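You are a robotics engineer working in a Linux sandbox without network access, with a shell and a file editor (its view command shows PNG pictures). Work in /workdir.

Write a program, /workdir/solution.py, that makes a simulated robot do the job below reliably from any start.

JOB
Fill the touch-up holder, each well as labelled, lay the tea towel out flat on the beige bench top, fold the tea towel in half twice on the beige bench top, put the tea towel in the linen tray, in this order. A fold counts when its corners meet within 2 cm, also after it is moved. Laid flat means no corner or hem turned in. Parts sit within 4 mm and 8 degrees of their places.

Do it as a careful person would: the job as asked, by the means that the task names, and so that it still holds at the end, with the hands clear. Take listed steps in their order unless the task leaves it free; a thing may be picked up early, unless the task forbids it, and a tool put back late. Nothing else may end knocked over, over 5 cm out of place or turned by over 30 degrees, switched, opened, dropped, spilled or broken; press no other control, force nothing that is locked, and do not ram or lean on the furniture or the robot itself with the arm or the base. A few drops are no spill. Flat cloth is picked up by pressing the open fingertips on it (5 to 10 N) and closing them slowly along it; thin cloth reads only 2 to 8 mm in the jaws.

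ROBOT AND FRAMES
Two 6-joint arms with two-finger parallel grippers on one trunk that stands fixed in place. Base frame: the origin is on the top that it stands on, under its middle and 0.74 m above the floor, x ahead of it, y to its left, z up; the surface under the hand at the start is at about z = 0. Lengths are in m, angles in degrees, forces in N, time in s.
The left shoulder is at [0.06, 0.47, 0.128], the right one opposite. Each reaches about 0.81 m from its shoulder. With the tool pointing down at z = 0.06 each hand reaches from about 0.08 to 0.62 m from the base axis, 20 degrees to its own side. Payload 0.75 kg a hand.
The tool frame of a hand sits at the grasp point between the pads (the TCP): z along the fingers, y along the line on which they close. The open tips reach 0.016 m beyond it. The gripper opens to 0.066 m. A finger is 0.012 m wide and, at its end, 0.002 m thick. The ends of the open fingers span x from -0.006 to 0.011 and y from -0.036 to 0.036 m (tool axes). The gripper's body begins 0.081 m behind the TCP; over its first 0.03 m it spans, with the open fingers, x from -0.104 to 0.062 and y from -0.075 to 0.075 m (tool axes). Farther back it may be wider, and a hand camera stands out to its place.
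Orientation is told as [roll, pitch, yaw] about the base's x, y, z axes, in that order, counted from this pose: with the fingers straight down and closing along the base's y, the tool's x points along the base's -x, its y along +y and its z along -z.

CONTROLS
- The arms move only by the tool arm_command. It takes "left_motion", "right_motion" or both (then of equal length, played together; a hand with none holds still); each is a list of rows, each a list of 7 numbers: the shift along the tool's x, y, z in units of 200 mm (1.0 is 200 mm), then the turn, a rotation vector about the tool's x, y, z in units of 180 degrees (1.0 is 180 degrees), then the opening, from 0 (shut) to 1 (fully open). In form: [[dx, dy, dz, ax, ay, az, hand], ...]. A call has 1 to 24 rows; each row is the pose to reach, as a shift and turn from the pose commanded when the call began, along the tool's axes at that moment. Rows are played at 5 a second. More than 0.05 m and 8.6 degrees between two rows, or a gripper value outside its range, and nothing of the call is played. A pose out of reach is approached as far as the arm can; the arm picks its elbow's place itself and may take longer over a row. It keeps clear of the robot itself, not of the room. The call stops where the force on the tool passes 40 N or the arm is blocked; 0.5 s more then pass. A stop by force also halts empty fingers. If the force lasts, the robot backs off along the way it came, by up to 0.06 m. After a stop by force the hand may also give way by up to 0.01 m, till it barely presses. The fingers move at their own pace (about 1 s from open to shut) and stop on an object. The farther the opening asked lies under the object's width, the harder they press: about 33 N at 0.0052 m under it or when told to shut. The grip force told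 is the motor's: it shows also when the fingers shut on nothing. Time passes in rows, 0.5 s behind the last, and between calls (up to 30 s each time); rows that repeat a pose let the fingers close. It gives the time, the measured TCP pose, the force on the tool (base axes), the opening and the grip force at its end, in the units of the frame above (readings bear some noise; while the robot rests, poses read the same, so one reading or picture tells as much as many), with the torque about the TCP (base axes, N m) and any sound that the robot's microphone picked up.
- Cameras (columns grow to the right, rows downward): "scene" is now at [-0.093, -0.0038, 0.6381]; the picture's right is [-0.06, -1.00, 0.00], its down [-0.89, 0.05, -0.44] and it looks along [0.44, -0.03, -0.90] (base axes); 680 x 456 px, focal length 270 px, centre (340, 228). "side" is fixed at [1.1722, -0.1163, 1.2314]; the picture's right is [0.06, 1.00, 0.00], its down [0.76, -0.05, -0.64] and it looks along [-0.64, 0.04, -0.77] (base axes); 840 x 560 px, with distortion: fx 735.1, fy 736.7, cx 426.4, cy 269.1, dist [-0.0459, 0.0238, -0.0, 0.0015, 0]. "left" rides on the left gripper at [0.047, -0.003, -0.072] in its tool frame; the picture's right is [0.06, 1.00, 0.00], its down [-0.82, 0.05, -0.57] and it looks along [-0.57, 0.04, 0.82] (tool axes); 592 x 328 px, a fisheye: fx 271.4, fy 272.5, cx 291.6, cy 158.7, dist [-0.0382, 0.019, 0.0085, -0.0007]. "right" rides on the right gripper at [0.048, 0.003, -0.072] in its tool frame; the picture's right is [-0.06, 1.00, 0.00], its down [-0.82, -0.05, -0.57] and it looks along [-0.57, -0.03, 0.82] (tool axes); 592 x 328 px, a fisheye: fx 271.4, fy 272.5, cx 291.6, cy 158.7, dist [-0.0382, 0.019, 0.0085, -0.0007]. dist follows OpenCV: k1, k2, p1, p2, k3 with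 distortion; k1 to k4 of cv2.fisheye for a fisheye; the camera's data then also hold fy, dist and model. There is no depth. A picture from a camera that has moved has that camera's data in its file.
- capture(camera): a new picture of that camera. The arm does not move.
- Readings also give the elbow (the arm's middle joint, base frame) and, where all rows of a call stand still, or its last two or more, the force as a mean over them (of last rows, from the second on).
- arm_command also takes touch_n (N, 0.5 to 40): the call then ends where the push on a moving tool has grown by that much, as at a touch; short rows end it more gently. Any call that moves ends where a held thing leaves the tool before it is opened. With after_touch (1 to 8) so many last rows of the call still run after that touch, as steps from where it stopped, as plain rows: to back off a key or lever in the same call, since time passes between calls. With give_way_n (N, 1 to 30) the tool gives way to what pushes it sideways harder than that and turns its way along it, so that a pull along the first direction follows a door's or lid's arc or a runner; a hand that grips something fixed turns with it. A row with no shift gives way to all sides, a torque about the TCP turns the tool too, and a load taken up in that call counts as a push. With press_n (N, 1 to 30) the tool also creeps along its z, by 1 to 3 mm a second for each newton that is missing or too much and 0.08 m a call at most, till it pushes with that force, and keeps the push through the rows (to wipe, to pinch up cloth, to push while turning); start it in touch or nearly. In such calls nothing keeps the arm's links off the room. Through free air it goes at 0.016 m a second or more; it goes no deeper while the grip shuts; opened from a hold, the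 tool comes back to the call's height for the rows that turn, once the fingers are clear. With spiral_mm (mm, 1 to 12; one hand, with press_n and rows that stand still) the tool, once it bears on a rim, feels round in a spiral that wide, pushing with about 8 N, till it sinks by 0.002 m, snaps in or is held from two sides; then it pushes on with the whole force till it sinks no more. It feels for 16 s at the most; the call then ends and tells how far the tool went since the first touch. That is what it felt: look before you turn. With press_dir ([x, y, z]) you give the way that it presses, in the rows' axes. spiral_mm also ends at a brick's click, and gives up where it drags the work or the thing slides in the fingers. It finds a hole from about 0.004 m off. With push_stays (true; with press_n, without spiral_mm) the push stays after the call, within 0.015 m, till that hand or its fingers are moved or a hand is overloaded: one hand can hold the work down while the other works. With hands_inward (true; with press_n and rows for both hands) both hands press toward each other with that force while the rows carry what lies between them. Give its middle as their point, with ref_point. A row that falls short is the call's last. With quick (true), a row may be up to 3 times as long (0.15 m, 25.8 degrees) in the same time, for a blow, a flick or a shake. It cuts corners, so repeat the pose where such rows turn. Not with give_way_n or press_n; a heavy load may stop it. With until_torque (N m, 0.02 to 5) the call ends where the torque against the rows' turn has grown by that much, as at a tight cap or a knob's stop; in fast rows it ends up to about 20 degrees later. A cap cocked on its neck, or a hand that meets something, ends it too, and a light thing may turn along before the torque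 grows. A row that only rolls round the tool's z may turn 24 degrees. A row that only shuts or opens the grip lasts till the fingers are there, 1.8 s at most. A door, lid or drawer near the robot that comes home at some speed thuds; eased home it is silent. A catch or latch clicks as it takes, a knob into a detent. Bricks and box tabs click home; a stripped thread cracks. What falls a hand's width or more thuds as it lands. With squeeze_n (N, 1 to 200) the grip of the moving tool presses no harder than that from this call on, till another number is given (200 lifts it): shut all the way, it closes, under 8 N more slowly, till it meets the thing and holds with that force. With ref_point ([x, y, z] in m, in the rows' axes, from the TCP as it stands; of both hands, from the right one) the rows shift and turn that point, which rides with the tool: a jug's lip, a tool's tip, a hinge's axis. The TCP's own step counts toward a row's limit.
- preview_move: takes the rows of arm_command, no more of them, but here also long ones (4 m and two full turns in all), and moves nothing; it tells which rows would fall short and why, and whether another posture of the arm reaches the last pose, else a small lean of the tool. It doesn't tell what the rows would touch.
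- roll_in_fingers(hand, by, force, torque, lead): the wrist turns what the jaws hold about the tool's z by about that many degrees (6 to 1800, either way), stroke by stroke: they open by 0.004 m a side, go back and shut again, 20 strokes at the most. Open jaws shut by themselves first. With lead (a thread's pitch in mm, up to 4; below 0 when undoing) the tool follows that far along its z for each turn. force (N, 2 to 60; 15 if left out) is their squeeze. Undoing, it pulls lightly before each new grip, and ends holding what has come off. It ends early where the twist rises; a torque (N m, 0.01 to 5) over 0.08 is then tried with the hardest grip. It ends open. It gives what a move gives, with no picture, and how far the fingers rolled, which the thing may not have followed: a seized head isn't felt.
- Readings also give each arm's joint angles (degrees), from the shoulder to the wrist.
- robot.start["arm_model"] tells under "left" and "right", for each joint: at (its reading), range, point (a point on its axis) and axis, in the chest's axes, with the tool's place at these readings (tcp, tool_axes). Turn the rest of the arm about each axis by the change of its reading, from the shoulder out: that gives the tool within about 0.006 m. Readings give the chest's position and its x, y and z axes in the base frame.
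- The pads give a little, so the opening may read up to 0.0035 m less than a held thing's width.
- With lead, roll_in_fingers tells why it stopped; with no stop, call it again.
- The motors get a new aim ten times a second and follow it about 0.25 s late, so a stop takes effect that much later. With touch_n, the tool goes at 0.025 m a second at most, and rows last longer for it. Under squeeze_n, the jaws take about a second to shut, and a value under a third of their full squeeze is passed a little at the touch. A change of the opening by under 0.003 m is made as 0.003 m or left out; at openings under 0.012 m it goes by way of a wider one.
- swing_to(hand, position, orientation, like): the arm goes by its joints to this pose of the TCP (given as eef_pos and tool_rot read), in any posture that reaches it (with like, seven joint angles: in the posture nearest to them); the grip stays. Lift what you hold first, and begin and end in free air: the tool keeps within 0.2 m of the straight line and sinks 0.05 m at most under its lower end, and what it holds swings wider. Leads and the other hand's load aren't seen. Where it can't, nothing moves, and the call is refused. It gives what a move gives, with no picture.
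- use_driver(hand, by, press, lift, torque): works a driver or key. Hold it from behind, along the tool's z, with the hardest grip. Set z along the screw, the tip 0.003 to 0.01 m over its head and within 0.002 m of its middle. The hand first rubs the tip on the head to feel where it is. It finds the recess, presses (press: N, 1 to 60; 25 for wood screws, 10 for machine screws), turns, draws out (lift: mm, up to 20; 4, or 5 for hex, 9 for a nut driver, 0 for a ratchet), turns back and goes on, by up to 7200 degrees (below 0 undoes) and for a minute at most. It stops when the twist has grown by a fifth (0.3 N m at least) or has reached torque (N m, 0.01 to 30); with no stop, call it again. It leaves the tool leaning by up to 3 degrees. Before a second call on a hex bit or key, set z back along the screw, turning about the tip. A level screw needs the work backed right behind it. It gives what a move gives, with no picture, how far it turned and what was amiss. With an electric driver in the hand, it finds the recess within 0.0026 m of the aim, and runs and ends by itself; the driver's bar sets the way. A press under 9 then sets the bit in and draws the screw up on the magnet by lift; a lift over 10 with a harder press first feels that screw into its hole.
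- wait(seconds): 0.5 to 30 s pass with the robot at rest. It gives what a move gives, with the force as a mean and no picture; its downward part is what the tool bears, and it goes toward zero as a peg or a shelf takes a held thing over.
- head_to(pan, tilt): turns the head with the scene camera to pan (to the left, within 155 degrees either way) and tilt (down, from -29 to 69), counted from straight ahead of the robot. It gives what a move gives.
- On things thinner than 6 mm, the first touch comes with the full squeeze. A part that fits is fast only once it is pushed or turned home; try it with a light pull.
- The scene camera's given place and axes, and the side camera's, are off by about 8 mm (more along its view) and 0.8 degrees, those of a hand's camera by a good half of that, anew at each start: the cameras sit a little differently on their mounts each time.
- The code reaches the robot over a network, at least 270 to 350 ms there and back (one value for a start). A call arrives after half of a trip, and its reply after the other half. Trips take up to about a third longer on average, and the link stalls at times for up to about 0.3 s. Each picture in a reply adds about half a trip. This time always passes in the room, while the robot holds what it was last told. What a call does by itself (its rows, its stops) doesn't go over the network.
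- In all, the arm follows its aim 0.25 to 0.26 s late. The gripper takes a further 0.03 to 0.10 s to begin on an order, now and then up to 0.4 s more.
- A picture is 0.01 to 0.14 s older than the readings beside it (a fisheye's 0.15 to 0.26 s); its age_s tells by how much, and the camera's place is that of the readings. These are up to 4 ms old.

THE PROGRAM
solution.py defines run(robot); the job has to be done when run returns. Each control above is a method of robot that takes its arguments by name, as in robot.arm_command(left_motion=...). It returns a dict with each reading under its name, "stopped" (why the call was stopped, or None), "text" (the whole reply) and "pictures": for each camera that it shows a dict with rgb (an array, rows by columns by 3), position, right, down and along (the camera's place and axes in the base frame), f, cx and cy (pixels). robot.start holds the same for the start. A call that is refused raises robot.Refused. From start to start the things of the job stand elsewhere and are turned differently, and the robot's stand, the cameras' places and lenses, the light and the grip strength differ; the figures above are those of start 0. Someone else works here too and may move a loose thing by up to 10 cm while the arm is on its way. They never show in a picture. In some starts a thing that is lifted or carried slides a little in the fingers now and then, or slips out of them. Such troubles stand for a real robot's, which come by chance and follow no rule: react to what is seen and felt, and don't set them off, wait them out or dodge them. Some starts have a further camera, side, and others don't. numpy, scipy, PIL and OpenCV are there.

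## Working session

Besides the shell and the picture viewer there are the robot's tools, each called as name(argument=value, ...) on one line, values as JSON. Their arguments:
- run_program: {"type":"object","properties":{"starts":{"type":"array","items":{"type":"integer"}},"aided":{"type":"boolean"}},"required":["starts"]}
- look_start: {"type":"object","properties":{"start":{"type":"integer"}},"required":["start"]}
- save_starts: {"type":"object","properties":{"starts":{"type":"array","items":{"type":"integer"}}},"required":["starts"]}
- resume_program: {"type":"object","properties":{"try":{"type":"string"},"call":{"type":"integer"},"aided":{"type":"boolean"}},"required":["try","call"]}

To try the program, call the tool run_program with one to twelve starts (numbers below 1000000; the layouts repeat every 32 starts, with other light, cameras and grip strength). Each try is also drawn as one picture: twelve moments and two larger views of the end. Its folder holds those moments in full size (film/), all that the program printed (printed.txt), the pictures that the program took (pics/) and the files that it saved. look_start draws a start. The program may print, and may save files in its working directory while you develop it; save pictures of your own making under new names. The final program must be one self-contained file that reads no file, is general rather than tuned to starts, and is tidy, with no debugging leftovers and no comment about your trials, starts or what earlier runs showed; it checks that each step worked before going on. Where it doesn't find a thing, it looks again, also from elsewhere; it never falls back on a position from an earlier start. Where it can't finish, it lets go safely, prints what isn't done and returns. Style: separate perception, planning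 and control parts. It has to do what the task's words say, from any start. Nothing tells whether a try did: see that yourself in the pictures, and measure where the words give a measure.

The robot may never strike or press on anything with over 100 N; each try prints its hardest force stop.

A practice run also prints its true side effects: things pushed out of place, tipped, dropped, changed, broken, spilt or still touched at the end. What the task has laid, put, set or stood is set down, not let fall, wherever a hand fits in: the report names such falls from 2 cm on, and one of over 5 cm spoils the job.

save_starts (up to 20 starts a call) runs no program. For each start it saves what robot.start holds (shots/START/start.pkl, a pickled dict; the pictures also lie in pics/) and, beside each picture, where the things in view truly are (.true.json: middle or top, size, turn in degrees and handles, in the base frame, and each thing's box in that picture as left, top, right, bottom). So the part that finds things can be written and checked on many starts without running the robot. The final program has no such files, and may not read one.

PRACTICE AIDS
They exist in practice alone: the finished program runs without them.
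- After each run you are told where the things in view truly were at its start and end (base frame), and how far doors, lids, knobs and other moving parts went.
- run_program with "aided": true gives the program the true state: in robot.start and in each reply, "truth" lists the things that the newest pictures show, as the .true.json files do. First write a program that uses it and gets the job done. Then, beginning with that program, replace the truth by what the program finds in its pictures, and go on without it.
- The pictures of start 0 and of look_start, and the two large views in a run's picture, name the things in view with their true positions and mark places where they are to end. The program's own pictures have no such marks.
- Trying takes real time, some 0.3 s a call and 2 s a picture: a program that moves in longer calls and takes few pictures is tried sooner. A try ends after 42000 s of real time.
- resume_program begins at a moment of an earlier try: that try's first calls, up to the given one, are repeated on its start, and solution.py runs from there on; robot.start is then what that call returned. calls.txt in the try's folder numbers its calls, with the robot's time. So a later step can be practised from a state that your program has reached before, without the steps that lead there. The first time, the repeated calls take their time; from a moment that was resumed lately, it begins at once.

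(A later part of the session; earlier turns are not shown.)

```bash
cd /workdir && for s in 7 20; do echo "=== $s"; sed -n '/FILLED/,$p' runs/073_start$s/log.txt | grep -v "stopped in row 1 \|   lay \|  tray \[\|holder\|  corner " | sed 's/np.float64//g; s/array//g' | cut -c1-235; done
```

```text
=== 7
[234 385] FILLED
[235 385] STEP folds 0 TRUE [[459, -111, 1], [346, -127, 12], [517, 38, 1], [585, -92, 8]] 01 115 32 147 03 128 12 238 02 160 13 242 open 0.26 top 0.062
[235 385]   head size [280. 221.] shortfall 92 area 0.038 [ 0.4837 -0.0473] lane -0.093
[235 385]   hems []
[237 389]   tip right [ 0.348  -0.1268] angle 72 corner 1 off [2. 0.] z 12 head corner 1 off [  7. -10.] z 12
[243 406]   TAKE right Pinch(inset=0.024, gap=0.038, press=6) gap 0.0067 lean 0
[245 412]   hang 0.500 true 0.384 [ 0.2552 -0.0203  0.5202]
[246 412] hang TRUE [[244, -28, 387], [261, -28, 500], [230, -5, 227], [186, 11, 133]] 01 114 32 105 03 263 12 276 02 162 13 377 open 0.13 top 0.565
[249 418] trail TRUE [[297, -312, 21], [257, -328, 211], [228, -209, 1], [163, -80, 1]] 01 195 32 144 03 269 12 243 02 126 13 338 open 0.19 top 0.259
[251 424]   tip left [ 0.1915 -0.057 ] angle 111 corner 3 off [28. 23.] z 1 head corner 3 off [22. 16.] z 1
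[257 441]   TAKE left Pinch(inset=0.024, gap=0.038, press=6) gap 0.0016 lean 0
[273 464]    pull [0.315 0.325 0.335 0.344 0.354 0.362 0.373 0.384 0.394 0.403 0.413 0.421 0.431 0.438] [15.2 15.1 15.1 15.6 15.8 17.9 17.3 16.5 15.8 16.9 16.6 19.3 19.3 21.6] 0.0016 0.0035
[274 464] taut TRUE [[332, -193, 149], [374, -332, 322], [321, -2, 176], [369, 107, 284]] 01 226 32 161 03 331 12 365 02 193 13 441 open 0.21 top 0.367
[280 480]   hang 0.390 true 0.397 [ 0.2519 -0.1338  0.5322]
[281 480] hang TRUE [[289, -214, 209], [300, -137, 135], [220, -135, 398], [217, -134, 527]] 01 107 32 129 03 336 12 275 02 216 13 401 open 0.12 top 0.57
[285 488] trail TRUE [[262, -165, 4], [350, -144, 2], [175, -26, 20], [222, 144, 63]] 01 90 32 182 03 317 12 212 02 165 13 321 open 0.32 top 0.112
[287 494]   tip right [ 0.2572 -0.1652] angle 86 corner 0 off [-3. -1.] z 3 head corner 0 off [-2. -8.] z 3
[293 510]   TAKE right Pinch(inset=0.024, gap=0.038, press=6) gap 0.0026 lean 0
[304 526]    pull [0.308 0.316 0.325 0.334 0.344 0.354 0.363 0.37  0.377] [14.9 16.5 17.  17.5 17.5 17.9 18.9 21.8 24.7] 0.0016 0.0026
[305 526] taut TRUE [[368, -304, 337], [386, -237, 74], [379, -76, 203], [357, 75, 277]] 01 272 32 170 03 384 12 206 02 265 13 373 open 0.14 top 0.342
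[311 542]   hang 0.500 true 0.472 [ 0.2562 -0.0189  0.5201]
[312 542] hang TRUE [[259, -37, 511], [255, -18, 286], [286, 27, 49], [304, -22, 132]] 01 226 32 98 03 382 12 243 02 467 13 162 open 0.08 top 0.534
[315 548] trail TRUE [[255, -326, 226], [277, -201, 1], [261, 37, 3], [289, -97, 1]] 01 258 32 137 03 323 12 239 02 426 13 105 open 0.25 top 0.231
[317 554]   tip left [0.2606 0.0376] angle 100 corner 2 off [-0.  1.] z 3 head corner 2 off [-4. -4.] z 3
[323 570]   TAKE left Pinch(inset=0.024, gap=0.038, press=6) gap 0.0026 lean 0
[334 586]    pull [0.379 0.388 0.397 0.408 0.417 0.427 0.437 0.447 0.457 0.467] [12.4 13.3 13.9 12.8 14.  13.8 14.  14.  13.7 14.2] 0.0026 0.0026
[335 586] taut TRUE [[372, -343, 338], [359, -122, 171], [361, 169, 332], [361, 7, 99]] 01 277 32 284 03 424 12 333 02 512 13 148 open 0.23 top 0.343
[346 610] diagonal TRUE [[151, -349, 10], [278, -121, 2], [163, 173, 52], [370, 12, 1]] 01 261 32 267 03 422 12 320 02 524 13 162 open 0.46 top 0.052
[346 610] [('corner 0 off [  3. -15.] z 10', 0.513), ('corner 3 off [-4. -3.] z 1', 0.244)]
[346 610] TROUBLE the towel's third corner does not show
[347 610] trouble TRUE [[151, -349, 10], [278, -121, 2], [163, 173, 52], [370, 12, 1]] 01 261 32 267 03 422 12 320 02 524 13 162 open 0.46 top 0.052
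[351 618] STEP folds 0 TRUE [[151, -349, 10], [278, -121, 2], [134, 173, 18], [370, 12, 1]] 01 261 32 286 03 422 12 328 02 522 13 162 open 0.48 top 0.022
[351 618]   head size [526. 230.] shortfall 193 area 0.060 [ 0.2529 -0.0971] lane -0.093
[351 618]   hems []
[351 618] TROUBLE the right hand cannot get a view
[352 618] trouble TRUE [[151, -349, 10], [278, -121, 2], [134, 173, 18], [370, 12, 1]] 01 261 32 286 03 422 12 328 02 522 13 162 open 0.48 top 0.022
[353 618] STEP folds 0 TRUE [[151, -349, 10], [278, -121, 2], [134, 173, 18], [370, 12, 1]] 01 261 32 286 03 422 12 328 02 522 13 162 open 0.48 top 0.022
[353 618]   head size [526. 230.] shortfall 193 area 0.060 [ 0.2529 -0.0971] lane -0.093
[353 618]   hems []
[355 625]   tip left [0.136  0.1665] angle 61 corner 2 off [ 2. -6.] z 18 head corner 2 off [ 7. -9.] z 18
[365 644]   TAKE left Pinch(inset=0.024, gap=0.038, press=6) gap 0.0138 lean 0
[368 650]   hang 0.456 true 0.446 [ 0.2509 -0.136   0.529 ]
[369 650] hang TRUE [[260, -127, 84], [271, -103, 193], [254, -103, 517], [281, -126, 302]] 01 112 32 218 03 219 12 324 02 434 13 112 open 0.1 top 0.555
[372 657] trail TRUE [[248, -169, 1], [264, -10, 1], [257, 164, 189], [270, 3, 1]] 01 160 32 248 03 173 12 256 02 383 13 14 open 0.34 top 0.189
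[374 662]   tip right [ 0.2674 -0.1814] angle 150 corner 0 off [ 19. -12.] z 1 head corner 0 off [ 30. -28.] z 1
[380 676]   TAKE right Pinch(inset=0.024, gap=0.038, press=6) gap 0.0022 lean 0
[396 698]    pull [0.332 0.342 0.351 0.361 0.37  0.382 0.39  0.401 0.412 0.42  0.43  0.442 0.45  0.458 0.467] [16.4 17.  17.3 18.1 18.5 16.8 18.  17.3 16.5 18.2 18.7 16.8 17.9 19.9 21.1] 0.0019 0.0022
[397 698] taut TRUE [[374, -381, 295], [358, -215, 175], [351, 166, 323], [345, -22, 110]] 01 205 32 284 03 405 12 409 02 548 13 204 open 0.17 top 0.346
[408 722] diagonal TRUE [[151, -268, 5], [234, -155, 2], [148, 171, 54], [313, 39, 3]] 01 140 32 217 03 347 12 341 02 442 13 209 open 0.46 top 0.064
[408 722] [('corner 0 off [-48.  71.] z 5', 0.353), ('corner 0 off [-5. -8.] z 5', 0.427), ('corner 1 off [-5. -5.] z 2', 0.317), ('corner 3 off [ 22. -32.] z 3', 0.223)]
[408 722] TROUBLE the towel's third corner does not show
[409 722] trouble TRUE [[151, -268, 5], [234, -155, 2], [148, 171, 54], [313, 39, 3]] 01 140 32 217 03 347 12 341 02 442 13 209 open 0.46 top 0.064
[413 731] STEP folds 0 TRUE [[151, -268, 5], [234, -155, 2], [127, 212, 1], [313, 39, 3]] 01 140 32 254 03 347 12 382 02 481 13 209 open 0.5 top 0.042
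[413 731]   head size [486. 236.] shortfall 158 area 0.065 [ 0.2183 -0.032 ] lane -0.093
[413 731]   hems []
[415 735]   tip left [0.126  0.2113] angle 106 corner 2 off [-1. -1.] z 1 head corner 2 off [-8. -3.] z 1
[421 748]   TAKE left Pinch(inset=0.024, gap=0.038, press=6) gap 0.0022 lean 0
[424 755]   hang 0.500 true 0.452 [ 0.2517 -0.1381  0.5292]
[425 755] hang TRUE [[240, -118, 77], [255, -161, 163], [261, -118, 508], [263, -148, 325]] 01 97 32 185 03 251 12 348 02 432 13 163 open 0.09 top 0.557
[428 761] trail TRUE [[202, -179, 5], [299, -59, 2], [256, 173, 218], [241, 93, 1]] 01 154 32 232 03 275 12 320 02 415 13 163 open 0.29 top 0.218
[430 766]   tip right [ 0.2024 -0.1746] angle 72 corner 0 off [0. 4.] z 5 head corner 0 off [-6. 13.] z 5
[436 782]   TAKE right Pinch(inset=0.024, gap=0.038, press=6) gap 0.0029 lean 0
[450 802]    pull [0.356 0.363 0.372 0.382 0.393 0.403 0.412 0.423 0.432 0.442 0.451 0.462 0.471] [12.4 14.6 15.7 15.5 14.8 14.8 15.8 14.1 15.8 15.9 16.4 15.  16. ] 0.0022 0.0029
[451 802] taut TRUE [[384, -353, 331], [380, -227, 149], [371, 171, 321], [356, -13, 108]] 01 221 32 282 03 408 12 434 02 524 13 219 open 0.15 top 0.341
[462 825] diagonal TRUE [[149, -345, 11], [326, -195, 2], [169, 181, 51], [328, -3, 1]] 01 232 32 248 03 386 12 410 02 528 13 192 open 0.57 top 0.051
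[462 825] [('corner 0 off [-5. -9.] z 11', 0.509), ('corner 1 off [-4. -6.] z 2', 0.389), ('corner 3 off [11. 34.] z 1', 0.214), ('corner 3 off [ 28. -19.] z 1', 0.261)]
[464 829]   tip right [ 0.3226 -0.1966] angle 99 corner 1 off [-3. -2.] z 2 head corner 1 off [-4. -6.] z 2
[468 836]    level right 0.01/0.08/8 at [ 0.2895 -0.1826  0.0017]
[471 844]   TAKE right Pinch(inset=0.035, gap=0.05, press=6) gap 0.0022 lean 0
[477 854]    pull [0.358 0.365 0.372 0.379] [ 6.7 10.6 13.5 16.4] 0.0022 0.0022
[478 854] hem TRUE [[64, -354, 126], [129, -287, 315], [142, 121, 333], [139, -126, 201]] 01 211 32 280 03 251 12 409 02 524 13 198 open 0.18 top 0.338
[485 867] laid TRUE [[265, -344, 3], [476, -286, 27], [484, 122, 49], [434, -120, 9]] 01 220 32 250 03 281 12 409 02 517 13 172 open 0.42 top 0.05
[490 880] STEP folds 0 TRUE [[266, -344, 3], [512, -303, 3], [484, 122, 1], [434, -119, 8]] 01 249 32 246 03 281 12 426 02 514 13 200 open 0.46 top 0.02
[490 880]   head size [522. 210.] shortfall 143 area 0.059 [ 0.4642 -0.1672] lane -0.093
[490 880]   hems []
[492 885]   tip left [0.484  0.1185] angle 50 corner 2 off [ 0. -3.] z 1 head corner 2 off [  1. -12.] z 1
[498 901]   TAKE left Pinch(inset=0.024, gap=0.038, press=6) gap 0.0026 lean 0
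[500 907]   hang 0.500 true 0.449 [ 0.2541 -0.1396  0.5182]
[501 907] hang TRUE [[248, -151, 71], [292, -137, 155], [258, -126, 509], [269, -137, 347]] 01 96 32 163 03 277 12 356 02 439 13 193 open 0.09 top 0.551
[504 913] trail TRUE [[203, -162, 12], [276, -23, 3], [254, 159, 211], [255, 101, 17]] 01 157 32 202 03 268 12 277 02 381 13 127 open 0.26 top 0.22
[506 919]   tip right [ 0.1986 -0.1596] angle 81 corner 0 off [-4.  2.] z 12 head corner 0 off [ -6. -10.] z 12
[512 933]   TAKE right Pinch(inset=0.024, gap=0.038, press=6) gap 0.0026 lean 0
[527 954]    pull [0.343 0.352 0.361 0.371 0.381 0.391 0.402 0.409 0.421 0.43  0.44  0.45  0.46  0.47 ] [15.9 16.8 17.5 17.2 17.7 17.4 16.3 18.5 16.7 18.1 17.9 17.8 18.2 17.8] 0.0026 0.0026
[528 954] taut TRUE [[375, -359, 352], [373, -221, 142], [368, 156, 316], [350, -4, 139]] 01 251 32 239 03 415 12 415 02 516 13 218 open 0.17 top 0.354
[539 978] diagonal TRUE [[135, -347, 15], [330, -207, 5], [168, 167, 46], [323, -4, 1]] 01 240 32 235 03 391 12 410 02 516 13 203 open 0.56 top 0.055
[539 978] [('corner 0 off [ -4. -13.] z 15', 0.514), ('corner 1 off [-2. -8.] z 5', 0.402), ('corner 3 off [ 7. 31.] z 1', 0.206), ('corner 3 off [ 21. -20.] z 1', 0.25)]
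[541 981]   tip right [ 0.3266 -0.2076] angle 112 corner 1 off [-3. -1.] z 5 head corner 1 off [-2. -8.] z 5
[545 988]    level right 0.02/0.21/8 at [ 0.2944 -0.1967  0.0016]
[548 1001]   TAKE right Pinch(inset=0.035, gap=0.05, press=6) gap 0.0026 lean 0
[554 1011]    pull [0.367 0.377 0.385 0.391] [13.6 14.3 16.4 20.5] 0.0029 0.0026
[555 1011] hem TRUE [[61, -360, 128], [132, -293, 314], [136, 115, 319], [140, -121, 221]] 01 210 32 256 03 268 12 408 02 517 13 196 open 0.2 top 0.344
[562 1024] laid TRUE [[255, -346, 6], [476, -294, 27], [476, 114, 44], [450, -116, 18]] 01 228 32 233 03 302 12 408 02 512 13 180 open 0.42 top 0.063
[567 1036] STEP folds 0 TRUE [[259, -344, 1], [516, -300, 2], [487, 113, 8], [445, -113, 9]] 01 261 32 230 03 297 12 414 02 511 13 200 open 0.49 top 0.023
[567 1036]   head size [508. 214.] shortfall 139 area 0.063 [ 0.4625 -0.1694] lane -0.093
[567 1036]   hems []
[569 1041]   tip right [ 0.5122 -0.3002] angle 111 corner 1 off [-4. -0.] z 2 head corner 1 off [-2. -8.] z 2
[575 1053]   TAKE right Pinch(inset=0.024, gap=0.038, press=6) gap 0.0 lean 0
[577 1054]   tip right [ 0.525 -0.307] angle 93 corner 1 off [-3. -1.] z 5 head corner 1 off [-16.   6.] z 5
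[582 1067]    stopped: stopped in row 3 (right hand): the held thing left the tool; the commanded pose is now the measured one
[583 1069]   TAKE right Pinch(inset=0.032, gap=0.05, press=7) gap 0.0 lean 0
[585 1070]   tip right [ 0.5217 -0.3247] angle 91 corner 1 off [-3. -1.] z 4 head corner 1 off [ 0. 17.] z 4
[591 1086]   TAKE right Pinch(inset=0.042, gap=0.064, press=8) gap 0.0019 lean 0
[594 1093]   hang 0.294 true 0.345 [ 0.2557 -0.0165  0.5242]
[595 1093] hang TRUE [[206, -31, 326], [266, -22, 519], [288, -72, 178], [241, -12, 291]] 01 202 32 136 03 53 12 345 02 174 13 230 open 0.1 top 0.546
[599 1101] trail TRUE [[197, -217, 5], [262, -312, 66], [288, -61, 1], [259, -130, 3]] 01 130 32 75 03 107 12 261 02 181 13 193 open 0.24 top 0.074
[601 1106]   tip left [0.275  0.0155] angle 113 corner 2 off [-13.  77.] z 1 head corner 2 off [-6. 79.] z 1
[607 1120]   TAKE left Pinch(inset=0.024, gap=0.038, press=6) gap 0.0026 lean 0
[620 1138]    pull [0.311 0.318 0.327 0.336 0.347 0.358 0.367 0.377 0.387 0.395 0.402] [11.6 13.9 15.1 15.8 15.  14.6 14.8 14.8 15.1 16.5 19.5] 0.0022 0.0019
[621 1138] taut TRUE [[345, -236, 98], [380, -298, 329], [324, 90, 261], [365, -14, 248]] 01 242 32 113 03 269 12 398 02 365 13 296 open 0.19 top 0.338
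[627 1155]   hang 0.500 true 0.394 [ 0.2521 -0.1352  0.5311]
[628 1155] hang TRUE [[281, -153, 136], [213, -180, 155], [206, -119, 469], [280, -161, 425]] 01 76 32 96 03 289 12 320 02 343 13 279 open 0.08 top 0.552
[631 1161] trail TRUE [[272, -63, 6], [221, -118, 13], [264, 223, 155], [282, 102, 74]] 01 75 32 147 03 179 12 372 02 323 13 236 open 0.24 top 0.221
[633 1166]   tip right [ 0.2171 -0.1158] angle 136 corner 1 off [-4.  2.] z 13 head corner 1 off [-3. -8.] z 13
[638 1179]    stopped: stopped in row 3 (right hand): the held thing left the tool; the commanded pose is now the measured one
[639 1180]   TAKE right Pinch(inset=0.024, gap=0.038, press=6) gap 0.0 lean 0
[641 1182]   tip right [ 0.2174 -0.1156] angle 145 corner 1 off [-13.   0.] z 18 head corner 1 off [-13.   0.] z 18
[647 1198]   TAKE right Pinch(inset=0.032, gap=0.05, press=7) gap 0.0026 lean 0
[661 1219]    pull [0.307 0.315 0.325 0.335 0.345 0.354 0.364 0.375 0.385 0.393 0.401 0.406] [11.2 12.6 13.3 12.9 13.1 13.6 13.8 12.9 12.3 14.7 16.2 21.1] 0.0022 0.0026
[662 1219] taut TRUE [[341, -267, 122], [389, -312, 332], [398, 90, 243], [396, -20, 269]] 01 220 32 113 03 293 12 412 02 381 13 299 open 0.22 top 0.345
[668 1234]   hang 0.500 true 0.444 [ 0.2542 -0.0163  0.5247]
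[669 1234] hang TRUE [[298, 42, 292], [280, -31, 519], [261, -1, 150], [218, -71, 83]] 01 239 32 106 03 251 12 371 02 153 13 442 open 0.13 top 0.536
[672 1240] trail TRUE [[222, -324, 1], [276, -323, 219], [250, -94, 1], [215, -126, 5]] 01 225 32 48 03 198 12 317 02 232 13 297 open 0.24 top 0.233
[674 1246] TROUBLE the towel's corner is not where it was
[675 1246] trouble TRUE [[222, -324, 1], [276, -323, 219], [250, -94, 1], [215, -126, 5]] 01 225 32 48 03 198 12 317 02 232 13 297 open 0.24 top 0.233
=== 20
[233 366] FILLED
[234 366] STEP folds 0 TRUE [[411, -147, 1], [327, -228, 12], [433, -75, 1], [529, -139, 1]] 01 117 32 115 03 118 12 186 02 75 13 221 open 0.22 top 0.075
[234 366]   head size [225. 199.] shortfall 70 area 0.032 [ 0.428  -0.1445] lane -0.141
[234 366]   hems []
[236 370]   tip right [ 0.3165 -0.189 ] angle 126 corner 1 off [-10.  39.] z 12 head corner 1 off [-13.  31.] z 12
[242 387]   TAKE right Pinch(inset=0.024, gap=0.038, press=6) gap 0.0042 lean 0
[245 394]   hang 0.392 true 0.403 [ 0.2555 -0.0163  0.5194]
[246 394] hang TRUE [[298, -42, 432], [241, -36, 503], [255, 52, 197], [292, -53, 115]] 01 91 32 138 03 317 12 319 02 257 13 392 open 0.09 top 0.544
[250 402] trail TRUE [[270, -320, 49], [233, -329, 121], [222, -82, 4], [290, -86, 1]] 01 81 32 68 03 240 12 274 02 247 13 277 open 0.24 top 0.145
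[252 407]   tip left [ 0.3426 -0.0644] angle 96 corner 3 off [53. 22.] z 1 head corner 3 off [47. 18.] z 1
[258 421]   TAKE left Pinch(inset=0.024, gap=0.038, press=6) gap 0.0042 lean 20
[272 441]    pull [0.261 0.27  0.278 0.288 0.297 0.307 0.316 0.326 0.334 0.343 0.352 0.361] [10.4 12.  13.2 13.7 13.9 14.7 14.8 15.6 17.4 17.9 18.7 20.3] 0.0042 0.0042
[273 441] taut TRUE [[367, -325, 168], [350, -339, 337], [319, -80, 158], [359, 22, 289]] 01 170 32 171 03 368 12 316 02 250 13 364 open 0.19 top 0.36
[279 456]   hang 0.371 true 0.408 [ 0.2537 -0.1878  0.5264]
[280 456] hang TRUE [[233, -200, 155], [224, -251, 116], [227, -208, 377], [247, -209, 515]] 01 65 32 139 03 360 12 265 02 222 13 402 open 0.12 top 0.551
[284 464] trail TRUE [[251, -174, 5], [257, -281, 1], [245, -32, 1], [239, 105, 45]] 01 107 32 144 03 282 12 249 02 142 13 389 open 0.47 top 0.088
[286 468]   tip right [ 0.2488 -0.2897] angle 120 corner 1 off [-8. -9.] z 1 head corner 1 off [-10. -19.] z 1
[292 482]   TAKE right Pinch(inset=0.024, gap=0.038, press=6) gap 0.0 lean 0
[294 484]   tip right [ 0.2503 -0.2943] angle 124 corner 1 off [-15. -13.] z 1 head corner 1 off [-16.  -9.] z 1
[300 498]   TAKE right Pinch(inset=0.032, gap=0.05, press=7) gap 0.0026 lean 0
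[313 516]    pull [0.368 0.379 0.389 0.397 0.405 0.415 0.425 0.434 0.442 0.45  0.459] [14.7 14.2 14.  15.9 17.5 17.6 17.6 18.5 19.9 21.9 23.4] 0.0038 0.0026
[314 516] taut TRUE [[353, -263, 117], [352, -383, 309], [327, -56, 166], [360, 74, 281]] 01 226 32 177 03 375 12 358 02 214 13 458 open 0.2 top 0.338
[325 538] diagonal TRUE [[258, -189, 1], [87, -26, 1], [307, 18, 1], [188, 122, 5]] 01 236 32 158 03 319 12 224 02 213 13 179 open 0.37 top 0.061
[325 538] [('corner 1 off [-21. -19.] z 1', 0.207), ('corner 0 off [-2. -2.] z 1', 0.317)]
[325 538] TROUBLE the towel's third corner does not show
[326 538] trouble TRUE [[258, -189, 1], [87, -26, 1], [308, 18, 1], [188, 122, 5]] 01 236 32 159 03 319 12 225 02 213 13 179 open 0.37 top 0.061
[330 546] STEP folds 0 TRUE [[258, -189, 1], [87, -26, 1], [308, 18, 1], [194, 138, 1]] 01 236 32 166 03 333 12 225 02 213 13 196 open 0.39 top 0.061
[330 546]   head size [285. 245.] shortfall 71 area 0.050 [ 0.2049 -0.0162] lane -0.141
[330 546]   hems []
[332 551]   tip left [0.1487 0.1534] angle 79 corner 3 off [-45.  15.] z 1 head corner 3 off [-39.  18.] z 1
[338 567]   TAKE left Pinch(inset=0.024, gap=0.038, press=6) gap 0.0026 lean 0
[341 574]   hang 0.469 true 0.369 [ 0.2506 -0.184   0.5277]
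[342 574] hang TRUE [[263, -153, 232], [194, -226, 159], [259, -223, 382], [251, -190, 544]] 01 124 32 166 03 314 12 232 02 166 13 391 open 0.12 top 0.562
[345 580] trail TRUE [[249, -73, 5], [164, -140, 15], [283, 88, 15], [254, 83, 161]] 01 109 32 149 03 221 12 257 02 165 13 281 open 0.29 top 0.214
[347 585]   tip right [ 0.1342 -0.1695] angle 119 corner 1 off [-30. -29.] z 15 head corner 1 off [-33. -34.] z 15
[353 598]   TAKE right Pinch(inset=0.024, gap=0.038, press=6) gap 0.0 lean 0
[355 600]   tip right [ 0.1453 -0.1846] angle 124 corner 1 off [-38. -33.] z 2 head corner 1 off [-49. -17.] z 2
[361 613]   TAKE right Pinch(inset=0.032, gap=0.05, press=7) gap 0.0022 lean 0
[373 630]    pull [0.307 0.316 0.326 0.335 0.343 0.353 0.362 0.372 0.379 0.384] [15.8 16.9 16.2 17.8 19.3 19.4 19.8 19.8 23.  27.5] 0.0026 0.0026
[374 630] taut TRUE [[396, -309, 224], [366, -319, 331], [347, 0, 152], [365, 30, 303]] 01 112 32 155 03 349 12 366 02 321 13 350 open 0.21 top 0.346
[380 646]   hang 0.500 true 0.395 [ 0.2539 -0.0199  0.5286]
[381 646] hang TRUE [[284, -32, 447], [250, -12, 546], [255, -23, 134], [263, 33, 155]] 01 107 32 60 03 300 12 412 02 314 13 394 open 0.12 top 0.553
[384 652] trail TRUE [[288, -339, 109], [233, -294, 189], [249, -110, 1], [231, -66, 13]] 01 107 32 49 03 295 12 264 02 256 13 288 open 0.24 top 0.229
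[386 657]   tip left [ 0.1976 -0.0675] angle 136 corner 3 off [-33.  -1.] z 13 head corner 3 off [-35.   2.] z 13
[392 670]   TAKE left Pinch(inset=0.024, gap=0.038, press=6) gap 0.0026 lean 5
[404 687]    pull [0.299 0.307 0.316 0.326 0.337 0.346 0.356 0.366 0.374 0.381] [12.  13.1 14.2 14.4 13.  13.9 14.6 14.2 16.6 19.5] 0.0026 0.0022
[405 687] taut TRUE [[377, -317, 207], [346, -397, 225], [384, 0, 136], [384, 57, 300]] 01 88 32 174 03 385 12 409 02 325 13 462 open 0.19 top 0.34
[411 703]   hang 0.500 true 0.422 [ 0.2526 -0.1846  0.5298]
[412 703] hang TRUE [[246, -198, 177], [259, -159, 108], [165, -199, 366], [274, -199, 527]] 01 80 32 194 03 351 12 277 02 206 13 421 open 0.11 top 0.555
[413 705]    SHORT left hand out of reach, approached as far as the arm can row 2 (row 2: the arm is stretched; short by 0.005 m and 2.0 degrees)
[413 705] TROUBLE an arm was stopped with the towel
[414 705] trouble TRUE [[231, -233, 162], [261, -221, 95], [166, -227, 351], [274, -227, 515]] 01 74 32 196 03 356 12 273 02 200 13 420 open 0.11 top 0.541
[420 720] STEP folds 0 TRUE [[235, -252, 1], [263, -239, 1], [218, -254, 3], [287, -227, 33]] 01 31 32 80 03 66 12 47 02 17 13 42 open 0.2 top 0.078
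[420 720]   head size [207. 192.] shortfall 63 area 0.027 [ 0.2506 -0.2063] lane -0.141
[420 720]   hems []
[422 724]   tip right [ 0.2019 -0.3147] angle 102 corner 2 off [-16. -61.] z 3 head corner 2 off [-19. -67.] z 3
[428 746]   TAKE right Pinch(inset=0.024, gap=0.038, press=6) gap 0.0026 lean 0
[430 752]   hang 0.464 true 0.377 [ 0.2554 -0.0168  0.5168]
[431 752] hang TRUE [[206, -6, 138], [302, 43, 173], [294, -8, 485], [300, 9, 491]] 01 113 32 19 03 366 12 316 02 358 13 320 open 0.07 top 0.534
[434 758] trail TRUE [[205, -149, 1], [273, -71, 1], [270, -307, 135], [284, -291, 122]] 01 103 32 25 03 203 12 271 02 217 13 251 open 0.21 top 0.191
[436 764]   tip left [ 0.2519 -0.0434] angle 141 corner 1 off [-21.  28.] z 1 head corner 1 off [-26.  29.] z 1
[442 778]   TAKE left Pinch(inset=0.024, gap=0.038, press=6) gap 0.0022 lean 0
[453 794]    pull [0.286 0.295 0.305 0.314 0.324 0.334 0.341 0.352 0.359] [14.  14.2 14.8 15.  15.6 15.4 17.9 17.4 20.3] 0.0022 0.0026
[454 794] taut TRUE [[356, 35, 97], [364, 49, 278], [409, -310, 292], [334, -344, 185]] 01 182 32 135 03 390 12 362 02 400 13 405 open 0.14 top 0.336
[460 809]   hang 0.500 true 0.420 [ 0.2517 -0.1867  0.5257]
[461 809] hang TRUE [[216, -285, 344], [274, -212, 509], [280, -277, 169], [240, -150, 105]] 01 190 32 148 03 276 12 346 02 187 13 410 open 0.12 top 0.542
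[462 811]    SHORT left hand out of reach, approached as far as the arm can row 2 (row 2: the arm is stretched; short by 0.004 m and 2.0 degrees)
[462 811] TROUBLE an arm was stopped with the towel
[463 811] trouble TRUE [[216, -304, 331], [275, -236, 500], [280, -290, 157], [233, -182, 94]] 01 191 32 134 03 267 12 347 02 186 13 412 open 0.12 top 0.532
[469 827] STEP folds 0 TRUE [[249, -293, 3], [242, -224, 28], [258, -307, 1], [222, -188, 1]] 01 74 32 124 03 108 12 89 02 17 13 49 open 0.16 top 0.074
[469 827]   head size [170. 150.] shortfall 33 area 0.020 [ 0.2311 -0.224 ] lane -0.141
[469 827]   hems []
[471 833] TROUBLE the towel's corner is not where it was
[472 833] trouble TRUE [[249, -293, 3], [242, -224, 28], [258, -307, 1], [222, -188, 1]] 01 74 32 124 03 108 12 89 02 17 13 49 open 0.16 top 0.074
[474 839] STEP folds 0 TRUE [[249, -293, 3], [242, -224, 28], [258, -307, 1], [222, -188, 1]] 01 74 32 124 03 108 12 89 02 17 13 49 open 0.16 top 0.074
[474 839]   head size [170. 150.] shortfall 33 area 0.020 [ 0.2314 -0.2242] lane -0.141
[474 839]   hems []
[476 843]   tip right [ 0.2076 -0.298 ] angle 139 corner 0 off [-41.  -5.] z 3 head corner 0 off [-45. -11.] z 3
[482 861]   TAKE right Pinch(inset=0.024, gap=0.038, press=6) gap 0.0026 lean 0
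[484 866]   hang 0.394 true 0.324 [ 0.2561 -0.022   0.5207]
[485 866] hang TRUE [[274, -25, 522], [285, -5, 528], [266, -75, 206], [235, -28, 197]] 01 24 32 57 03 327 12 330 02 320 13 336 open 0.09 top 0.566
[489 874] trail TRUE [[257, -310, 95], [274, -275, 94], [312, -118, 1], [240, -64, 1]] 01 39 32 90 03 264 12 186 02 221 13 233 open 0.24 top 0.138
[491 879]   tip left [ 0.217  -0.0176] angle 94 corner 3 off [-23.  46.] z 1 head corner 3 off [-29.  46.] z 1
[497 897]   TAKE left Pinch(inset=0.024, gap=0.038, press=6) gap 0.0 lean 0
[499 899]   tip left [ 0.2204 -0.023 ] angle 94 corner 3 off [-24.  50.] z 1 head corner 3 off [-27.  55.] z 1
[505 919]   TAKE left Pinch(inset=0.032, gap=0.05, press=7) gap 0.0045 lean 0
[518 937]    pull [0.273 0.282 0.292 0.302 0.312 0.322 0.331 0.342 0.351 0.358 0.366] [15.5 15.9 16.1 16.  15.9 16.3 16.9 16.4 17.2 19.5 22.1] 0.0045 0.0026
[519 937] taut TRUE [[378, -323, 310], [388, -269, 331], [358, -43, 168], [358, 0, 307]] 01 59 32 145 03 324 12 280 02 315 13 272 open 0.17 top 0.375
[525 953]   hang 0.486 true 0.385 [ 0.2524 -0.1843  0.5283]
[526 953] hang TRUE [[278, -267, 204], [217, -142, 143], [275, -219, 386], [234, -207, 531]] 01 152 32 151 03 335 12 261 02 188 13 394 open 0.13 top 0.556
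[529 960] trail TRUE [[237, -105, 1], [220, -57, 27], [211, 105, 23], [240, 70, 159]] 01 57 32 143 03 236 12 162 02 213 13 184 open 0.23 top 0.211
[531 964]   tip right [ 0.1681 -0.1355] angle 124 corner 0 off [-69. -30.] z 1 head corner 0 off [-59. -39.] z 1
[537 981]   TAKE right Pinch(inset=0.024, gap=0.038, press=6) gap 0.0019 lean 0
[549 998]    pull [0.277 0.286 0.294 0.304 0.314 0.326 0.336 0.344 0.354 0.36 ] [15.1 15.5 17.4 17.9 17.2 15.6 15.8 17.4 17.6 21.1] 0.0045 0.0019
[550 998] taut TRUE [[364, -343, 272], [377, -344, 146], [338, 30, 138], [353, -1, 291]] 01 127 32 157 03 343 12 376 02 397 13 373 open 0.13 top 0.333
[556 1014]   hang 0.500 true 0.470 [ 0.2555 -0.0224  0.5213]
[557 1014] hang TRUE [[301, -45, 509], [262, -117, 342], [227, -73, 52], [316, -7, 113]] 01 186 32 126 03 398 12 295 02 464 13 260 open 0.1 top 0.526
[560 1020] trail TRUE [[281, -343, 175], [292, -362, 36], [230, -83, 1], [299, -79, 10]] 01 141 32 70 03 312 12 288 02 317 13 284 open 0.25 top 0.222
[562 1025]   tip left [ 0.2433 -0.0753] angle 143 corner 2 off [13.  8.] z 1 head corner 2 off [12.  9.] z 1
[568 1041]   TAKE left Pinch(inset=0.024, gap=0.038, press=6) gap 0.0022 lean 10
[581 1059]    pull [0.285 0.296 0.304 0.313 0.323 0.335 0.346 0.355 0.364 0.372 0.38 ] [16.2 15.4 16.9 18.2 17.7 16.2 15.1 16.4 16.7 18.5 21. ] 0.0022 0.0019
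[582 1059] taut TRUE [[364, -348, 269], [378, -351, 137], [347, 59, 118], [377, 40, 260]] 01 133 32 146 03 388 12 412 02 434 13 410 open 0.14 top 0.33
[585 1067] TROUBLE no two opposite corners of the towel were found
[586 1067] trouble TRUE [[407, 28, 1], [388, 43, 6], [343, 74, 120], [394, 44, 271]] 01 25 32 162 03 271 12 126 02 143 13 265 open 0.11 top 0.333
[591 1079] STEP folds 0 TRUE [[406, 20, 1], [389, 40, 1], [380, 74, 29], [384, 31, 48]] 01 26 32 47 03 53 12 45 02 66 13 48 open 0.18 top 0.075
[591 1079]   head size [187. 177.] shortfall 45 area 0.024 [0.3861 0.034 ] lane -0.141
[591 1079]   hems []
[593 1084]   tip right [ 0.4481 -0.0333] angle 132 corner 0 off [ 42. -53.] z 1 head corner 0 off [ 32. -84.] z 1
[599 1100]   TAKE right Pinch(inset=0.024, gap=0.038, press=6) gap 0.0026 lean 25
[601 1106]   hang 0.250 true 0.244 [ 0.258  -0.015   0.5159]
[602 1106] hang TRUE [[283, 52, 317], [276, 68, 276], [242, 28, 289], [202, 23, 363]] 01 45 32 84 03 98 12 54 02 55 13 123 open 0.11 top 0.541
[606 1114] trail TRUE [[290, -173, 1], [312, -161, 8], [263, -119, 2], [207, -215, 11]] 01 26 32 112 03 94 12 65 02 60 13 118 open 0.19 top 0.081
[608 1120]   tip left [ 0.2694 -0.1191] angle 97 corner 2 off [ 6. -0.] z 2 head corner 2 off [ 1. -4.] z 2
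[614 1137]   TAKE left Pinch(inset=0.024, gap=0.038, press=6) gap 0.0051 lean 20
[621 1148]    pull [0.179 0.187 0.196 0.204 0.21 ] [14.6 16.  16.9 18.6 21.7] 0.0051 0.0026
[622 1148] taut TRUE [[400, -108, 215], [384, -54, 253], [359, -27, 287], [294, -187, 187]] 01 68 32 200 03 135 12 50 02 116 13 174 open 0.18 top 0.339
[628 1163]   hang 0.269 true 0.191 [ 0.252  -0.1842  0.5275]
[629 1163] hang TRUE [[278, -291, 354], [288, -202, 502], [250, -202, 506], [305, -230, 336]] 01 173 32 181 03 69 12 38 02 178 13 169 open 0.13 top 0.552
[633 1172] trail TRUE [[311, -150, 11], [268, 62, 35], [244, 113, 36], [294, 11, 1]] 01 218 32 119 03 162 12 56 02 273 13 67 open 0.24 top 0.068
[635 1177]   tip right [ 0.3098 -0.1465] angle 91 corner 0 off [-1.  3.] z 11 head corner 0 off [ 2. -8.] z 11
[635 1177]    tight transfer 0.020
[641 1190]   TAKE right Pinch(inset=0.024, gap=0.038, press=6) gap 0.0019 lean 0
[650 1203]    pull [0.237 0.248 0.257 0.267 0.273 0.283 0.291] [16.9 16.1 16.2 16.5 19.3 19.7 21.6] 0.0048 0.0019
[651 1203] taut TRUE [[363, -306, 339], [401, -38, 260], [361, 7, 278], [340, -46, 74]] 01 282 32 212 03 372 12 63 02 319 13 196 open 0.15 top 0.353
[657 1219]   hang 0.500 true 0.473 [ 0.2527 -0.0191  0.5199]
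[658 1219] hang TRUE [[251, -40, 518], [320, -32, 294], [300, 5, 50], [189, 40, 155]] 01 235 32 157 03 377 12 248 02 473 13 204 open 0.11 top 0.542
[661 1225] trail TRUE [[253, -322, 230], [238, -280, 2], [305, -118, 1], [234, -39, 2]] 01 232 32 106 03 364 12 175 02 311 13 241 open 0.25 top 0.239
[663 1231]   tip left [ 0.238  -0.0395] angle 102 corner 3 off [ 4. -0.] z 2 head corner 3 off [-1. -4.] z 2
[669 1245]   TAKE left Pinch(inset=0.024, gap=0.038, press=6) gap 0.0 lean 0
[671 1247]   tip left [ 0.2405 -0.0445] angle 101 corner 3 off [ 3. -2.] z 7 head corner 3 off [0. 3.] z 7
[676 1270]    stopped: stopped in row 3 (left hand): the held thing left the tool; the commanded pose is now the measured one
[677 1271]   TAKE left Pinch(inset=0.032, gap=0.05, press=7) gap 0.0 lean 0
[679 1273]   tip left [ 0.2241 -0.0309] angle 106 corner 3 off [ 3. -2.] z 8 head corner 3 off [ 20. -15.] z 8
[685 1298]   TAKE left Pinch(inset=0.042, gap=0.064, press=8) gap 0.0026 lean 0
[696 1314]    pull [0.311 0.32  0.33  0.338 0.35  0.361 0.369 0.378 0.382] [14.2 15.3 14.6 16.3 14.5 14.  15.1 16.7 21.8] 0.0026 0.0019
[697 1314] taut TRUE [[368, -338, 337], [380, -310, 69], [376, 83, 87], [362, 73, 327]] 01 270 32 241 03 411 12 393 02 490 13 462 open 0.12 top 0.344
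[700 1322] TROUBLE no two opposite corners of the towel were found
[701 1322] trouble TRUE [[411, -16, 1], [378, 32, 1], [350, 80, 86], [364, 77, 330]] 01 58 32 244 03 345 12 102 02 142 13 332 open 0.14 top 0.335
```

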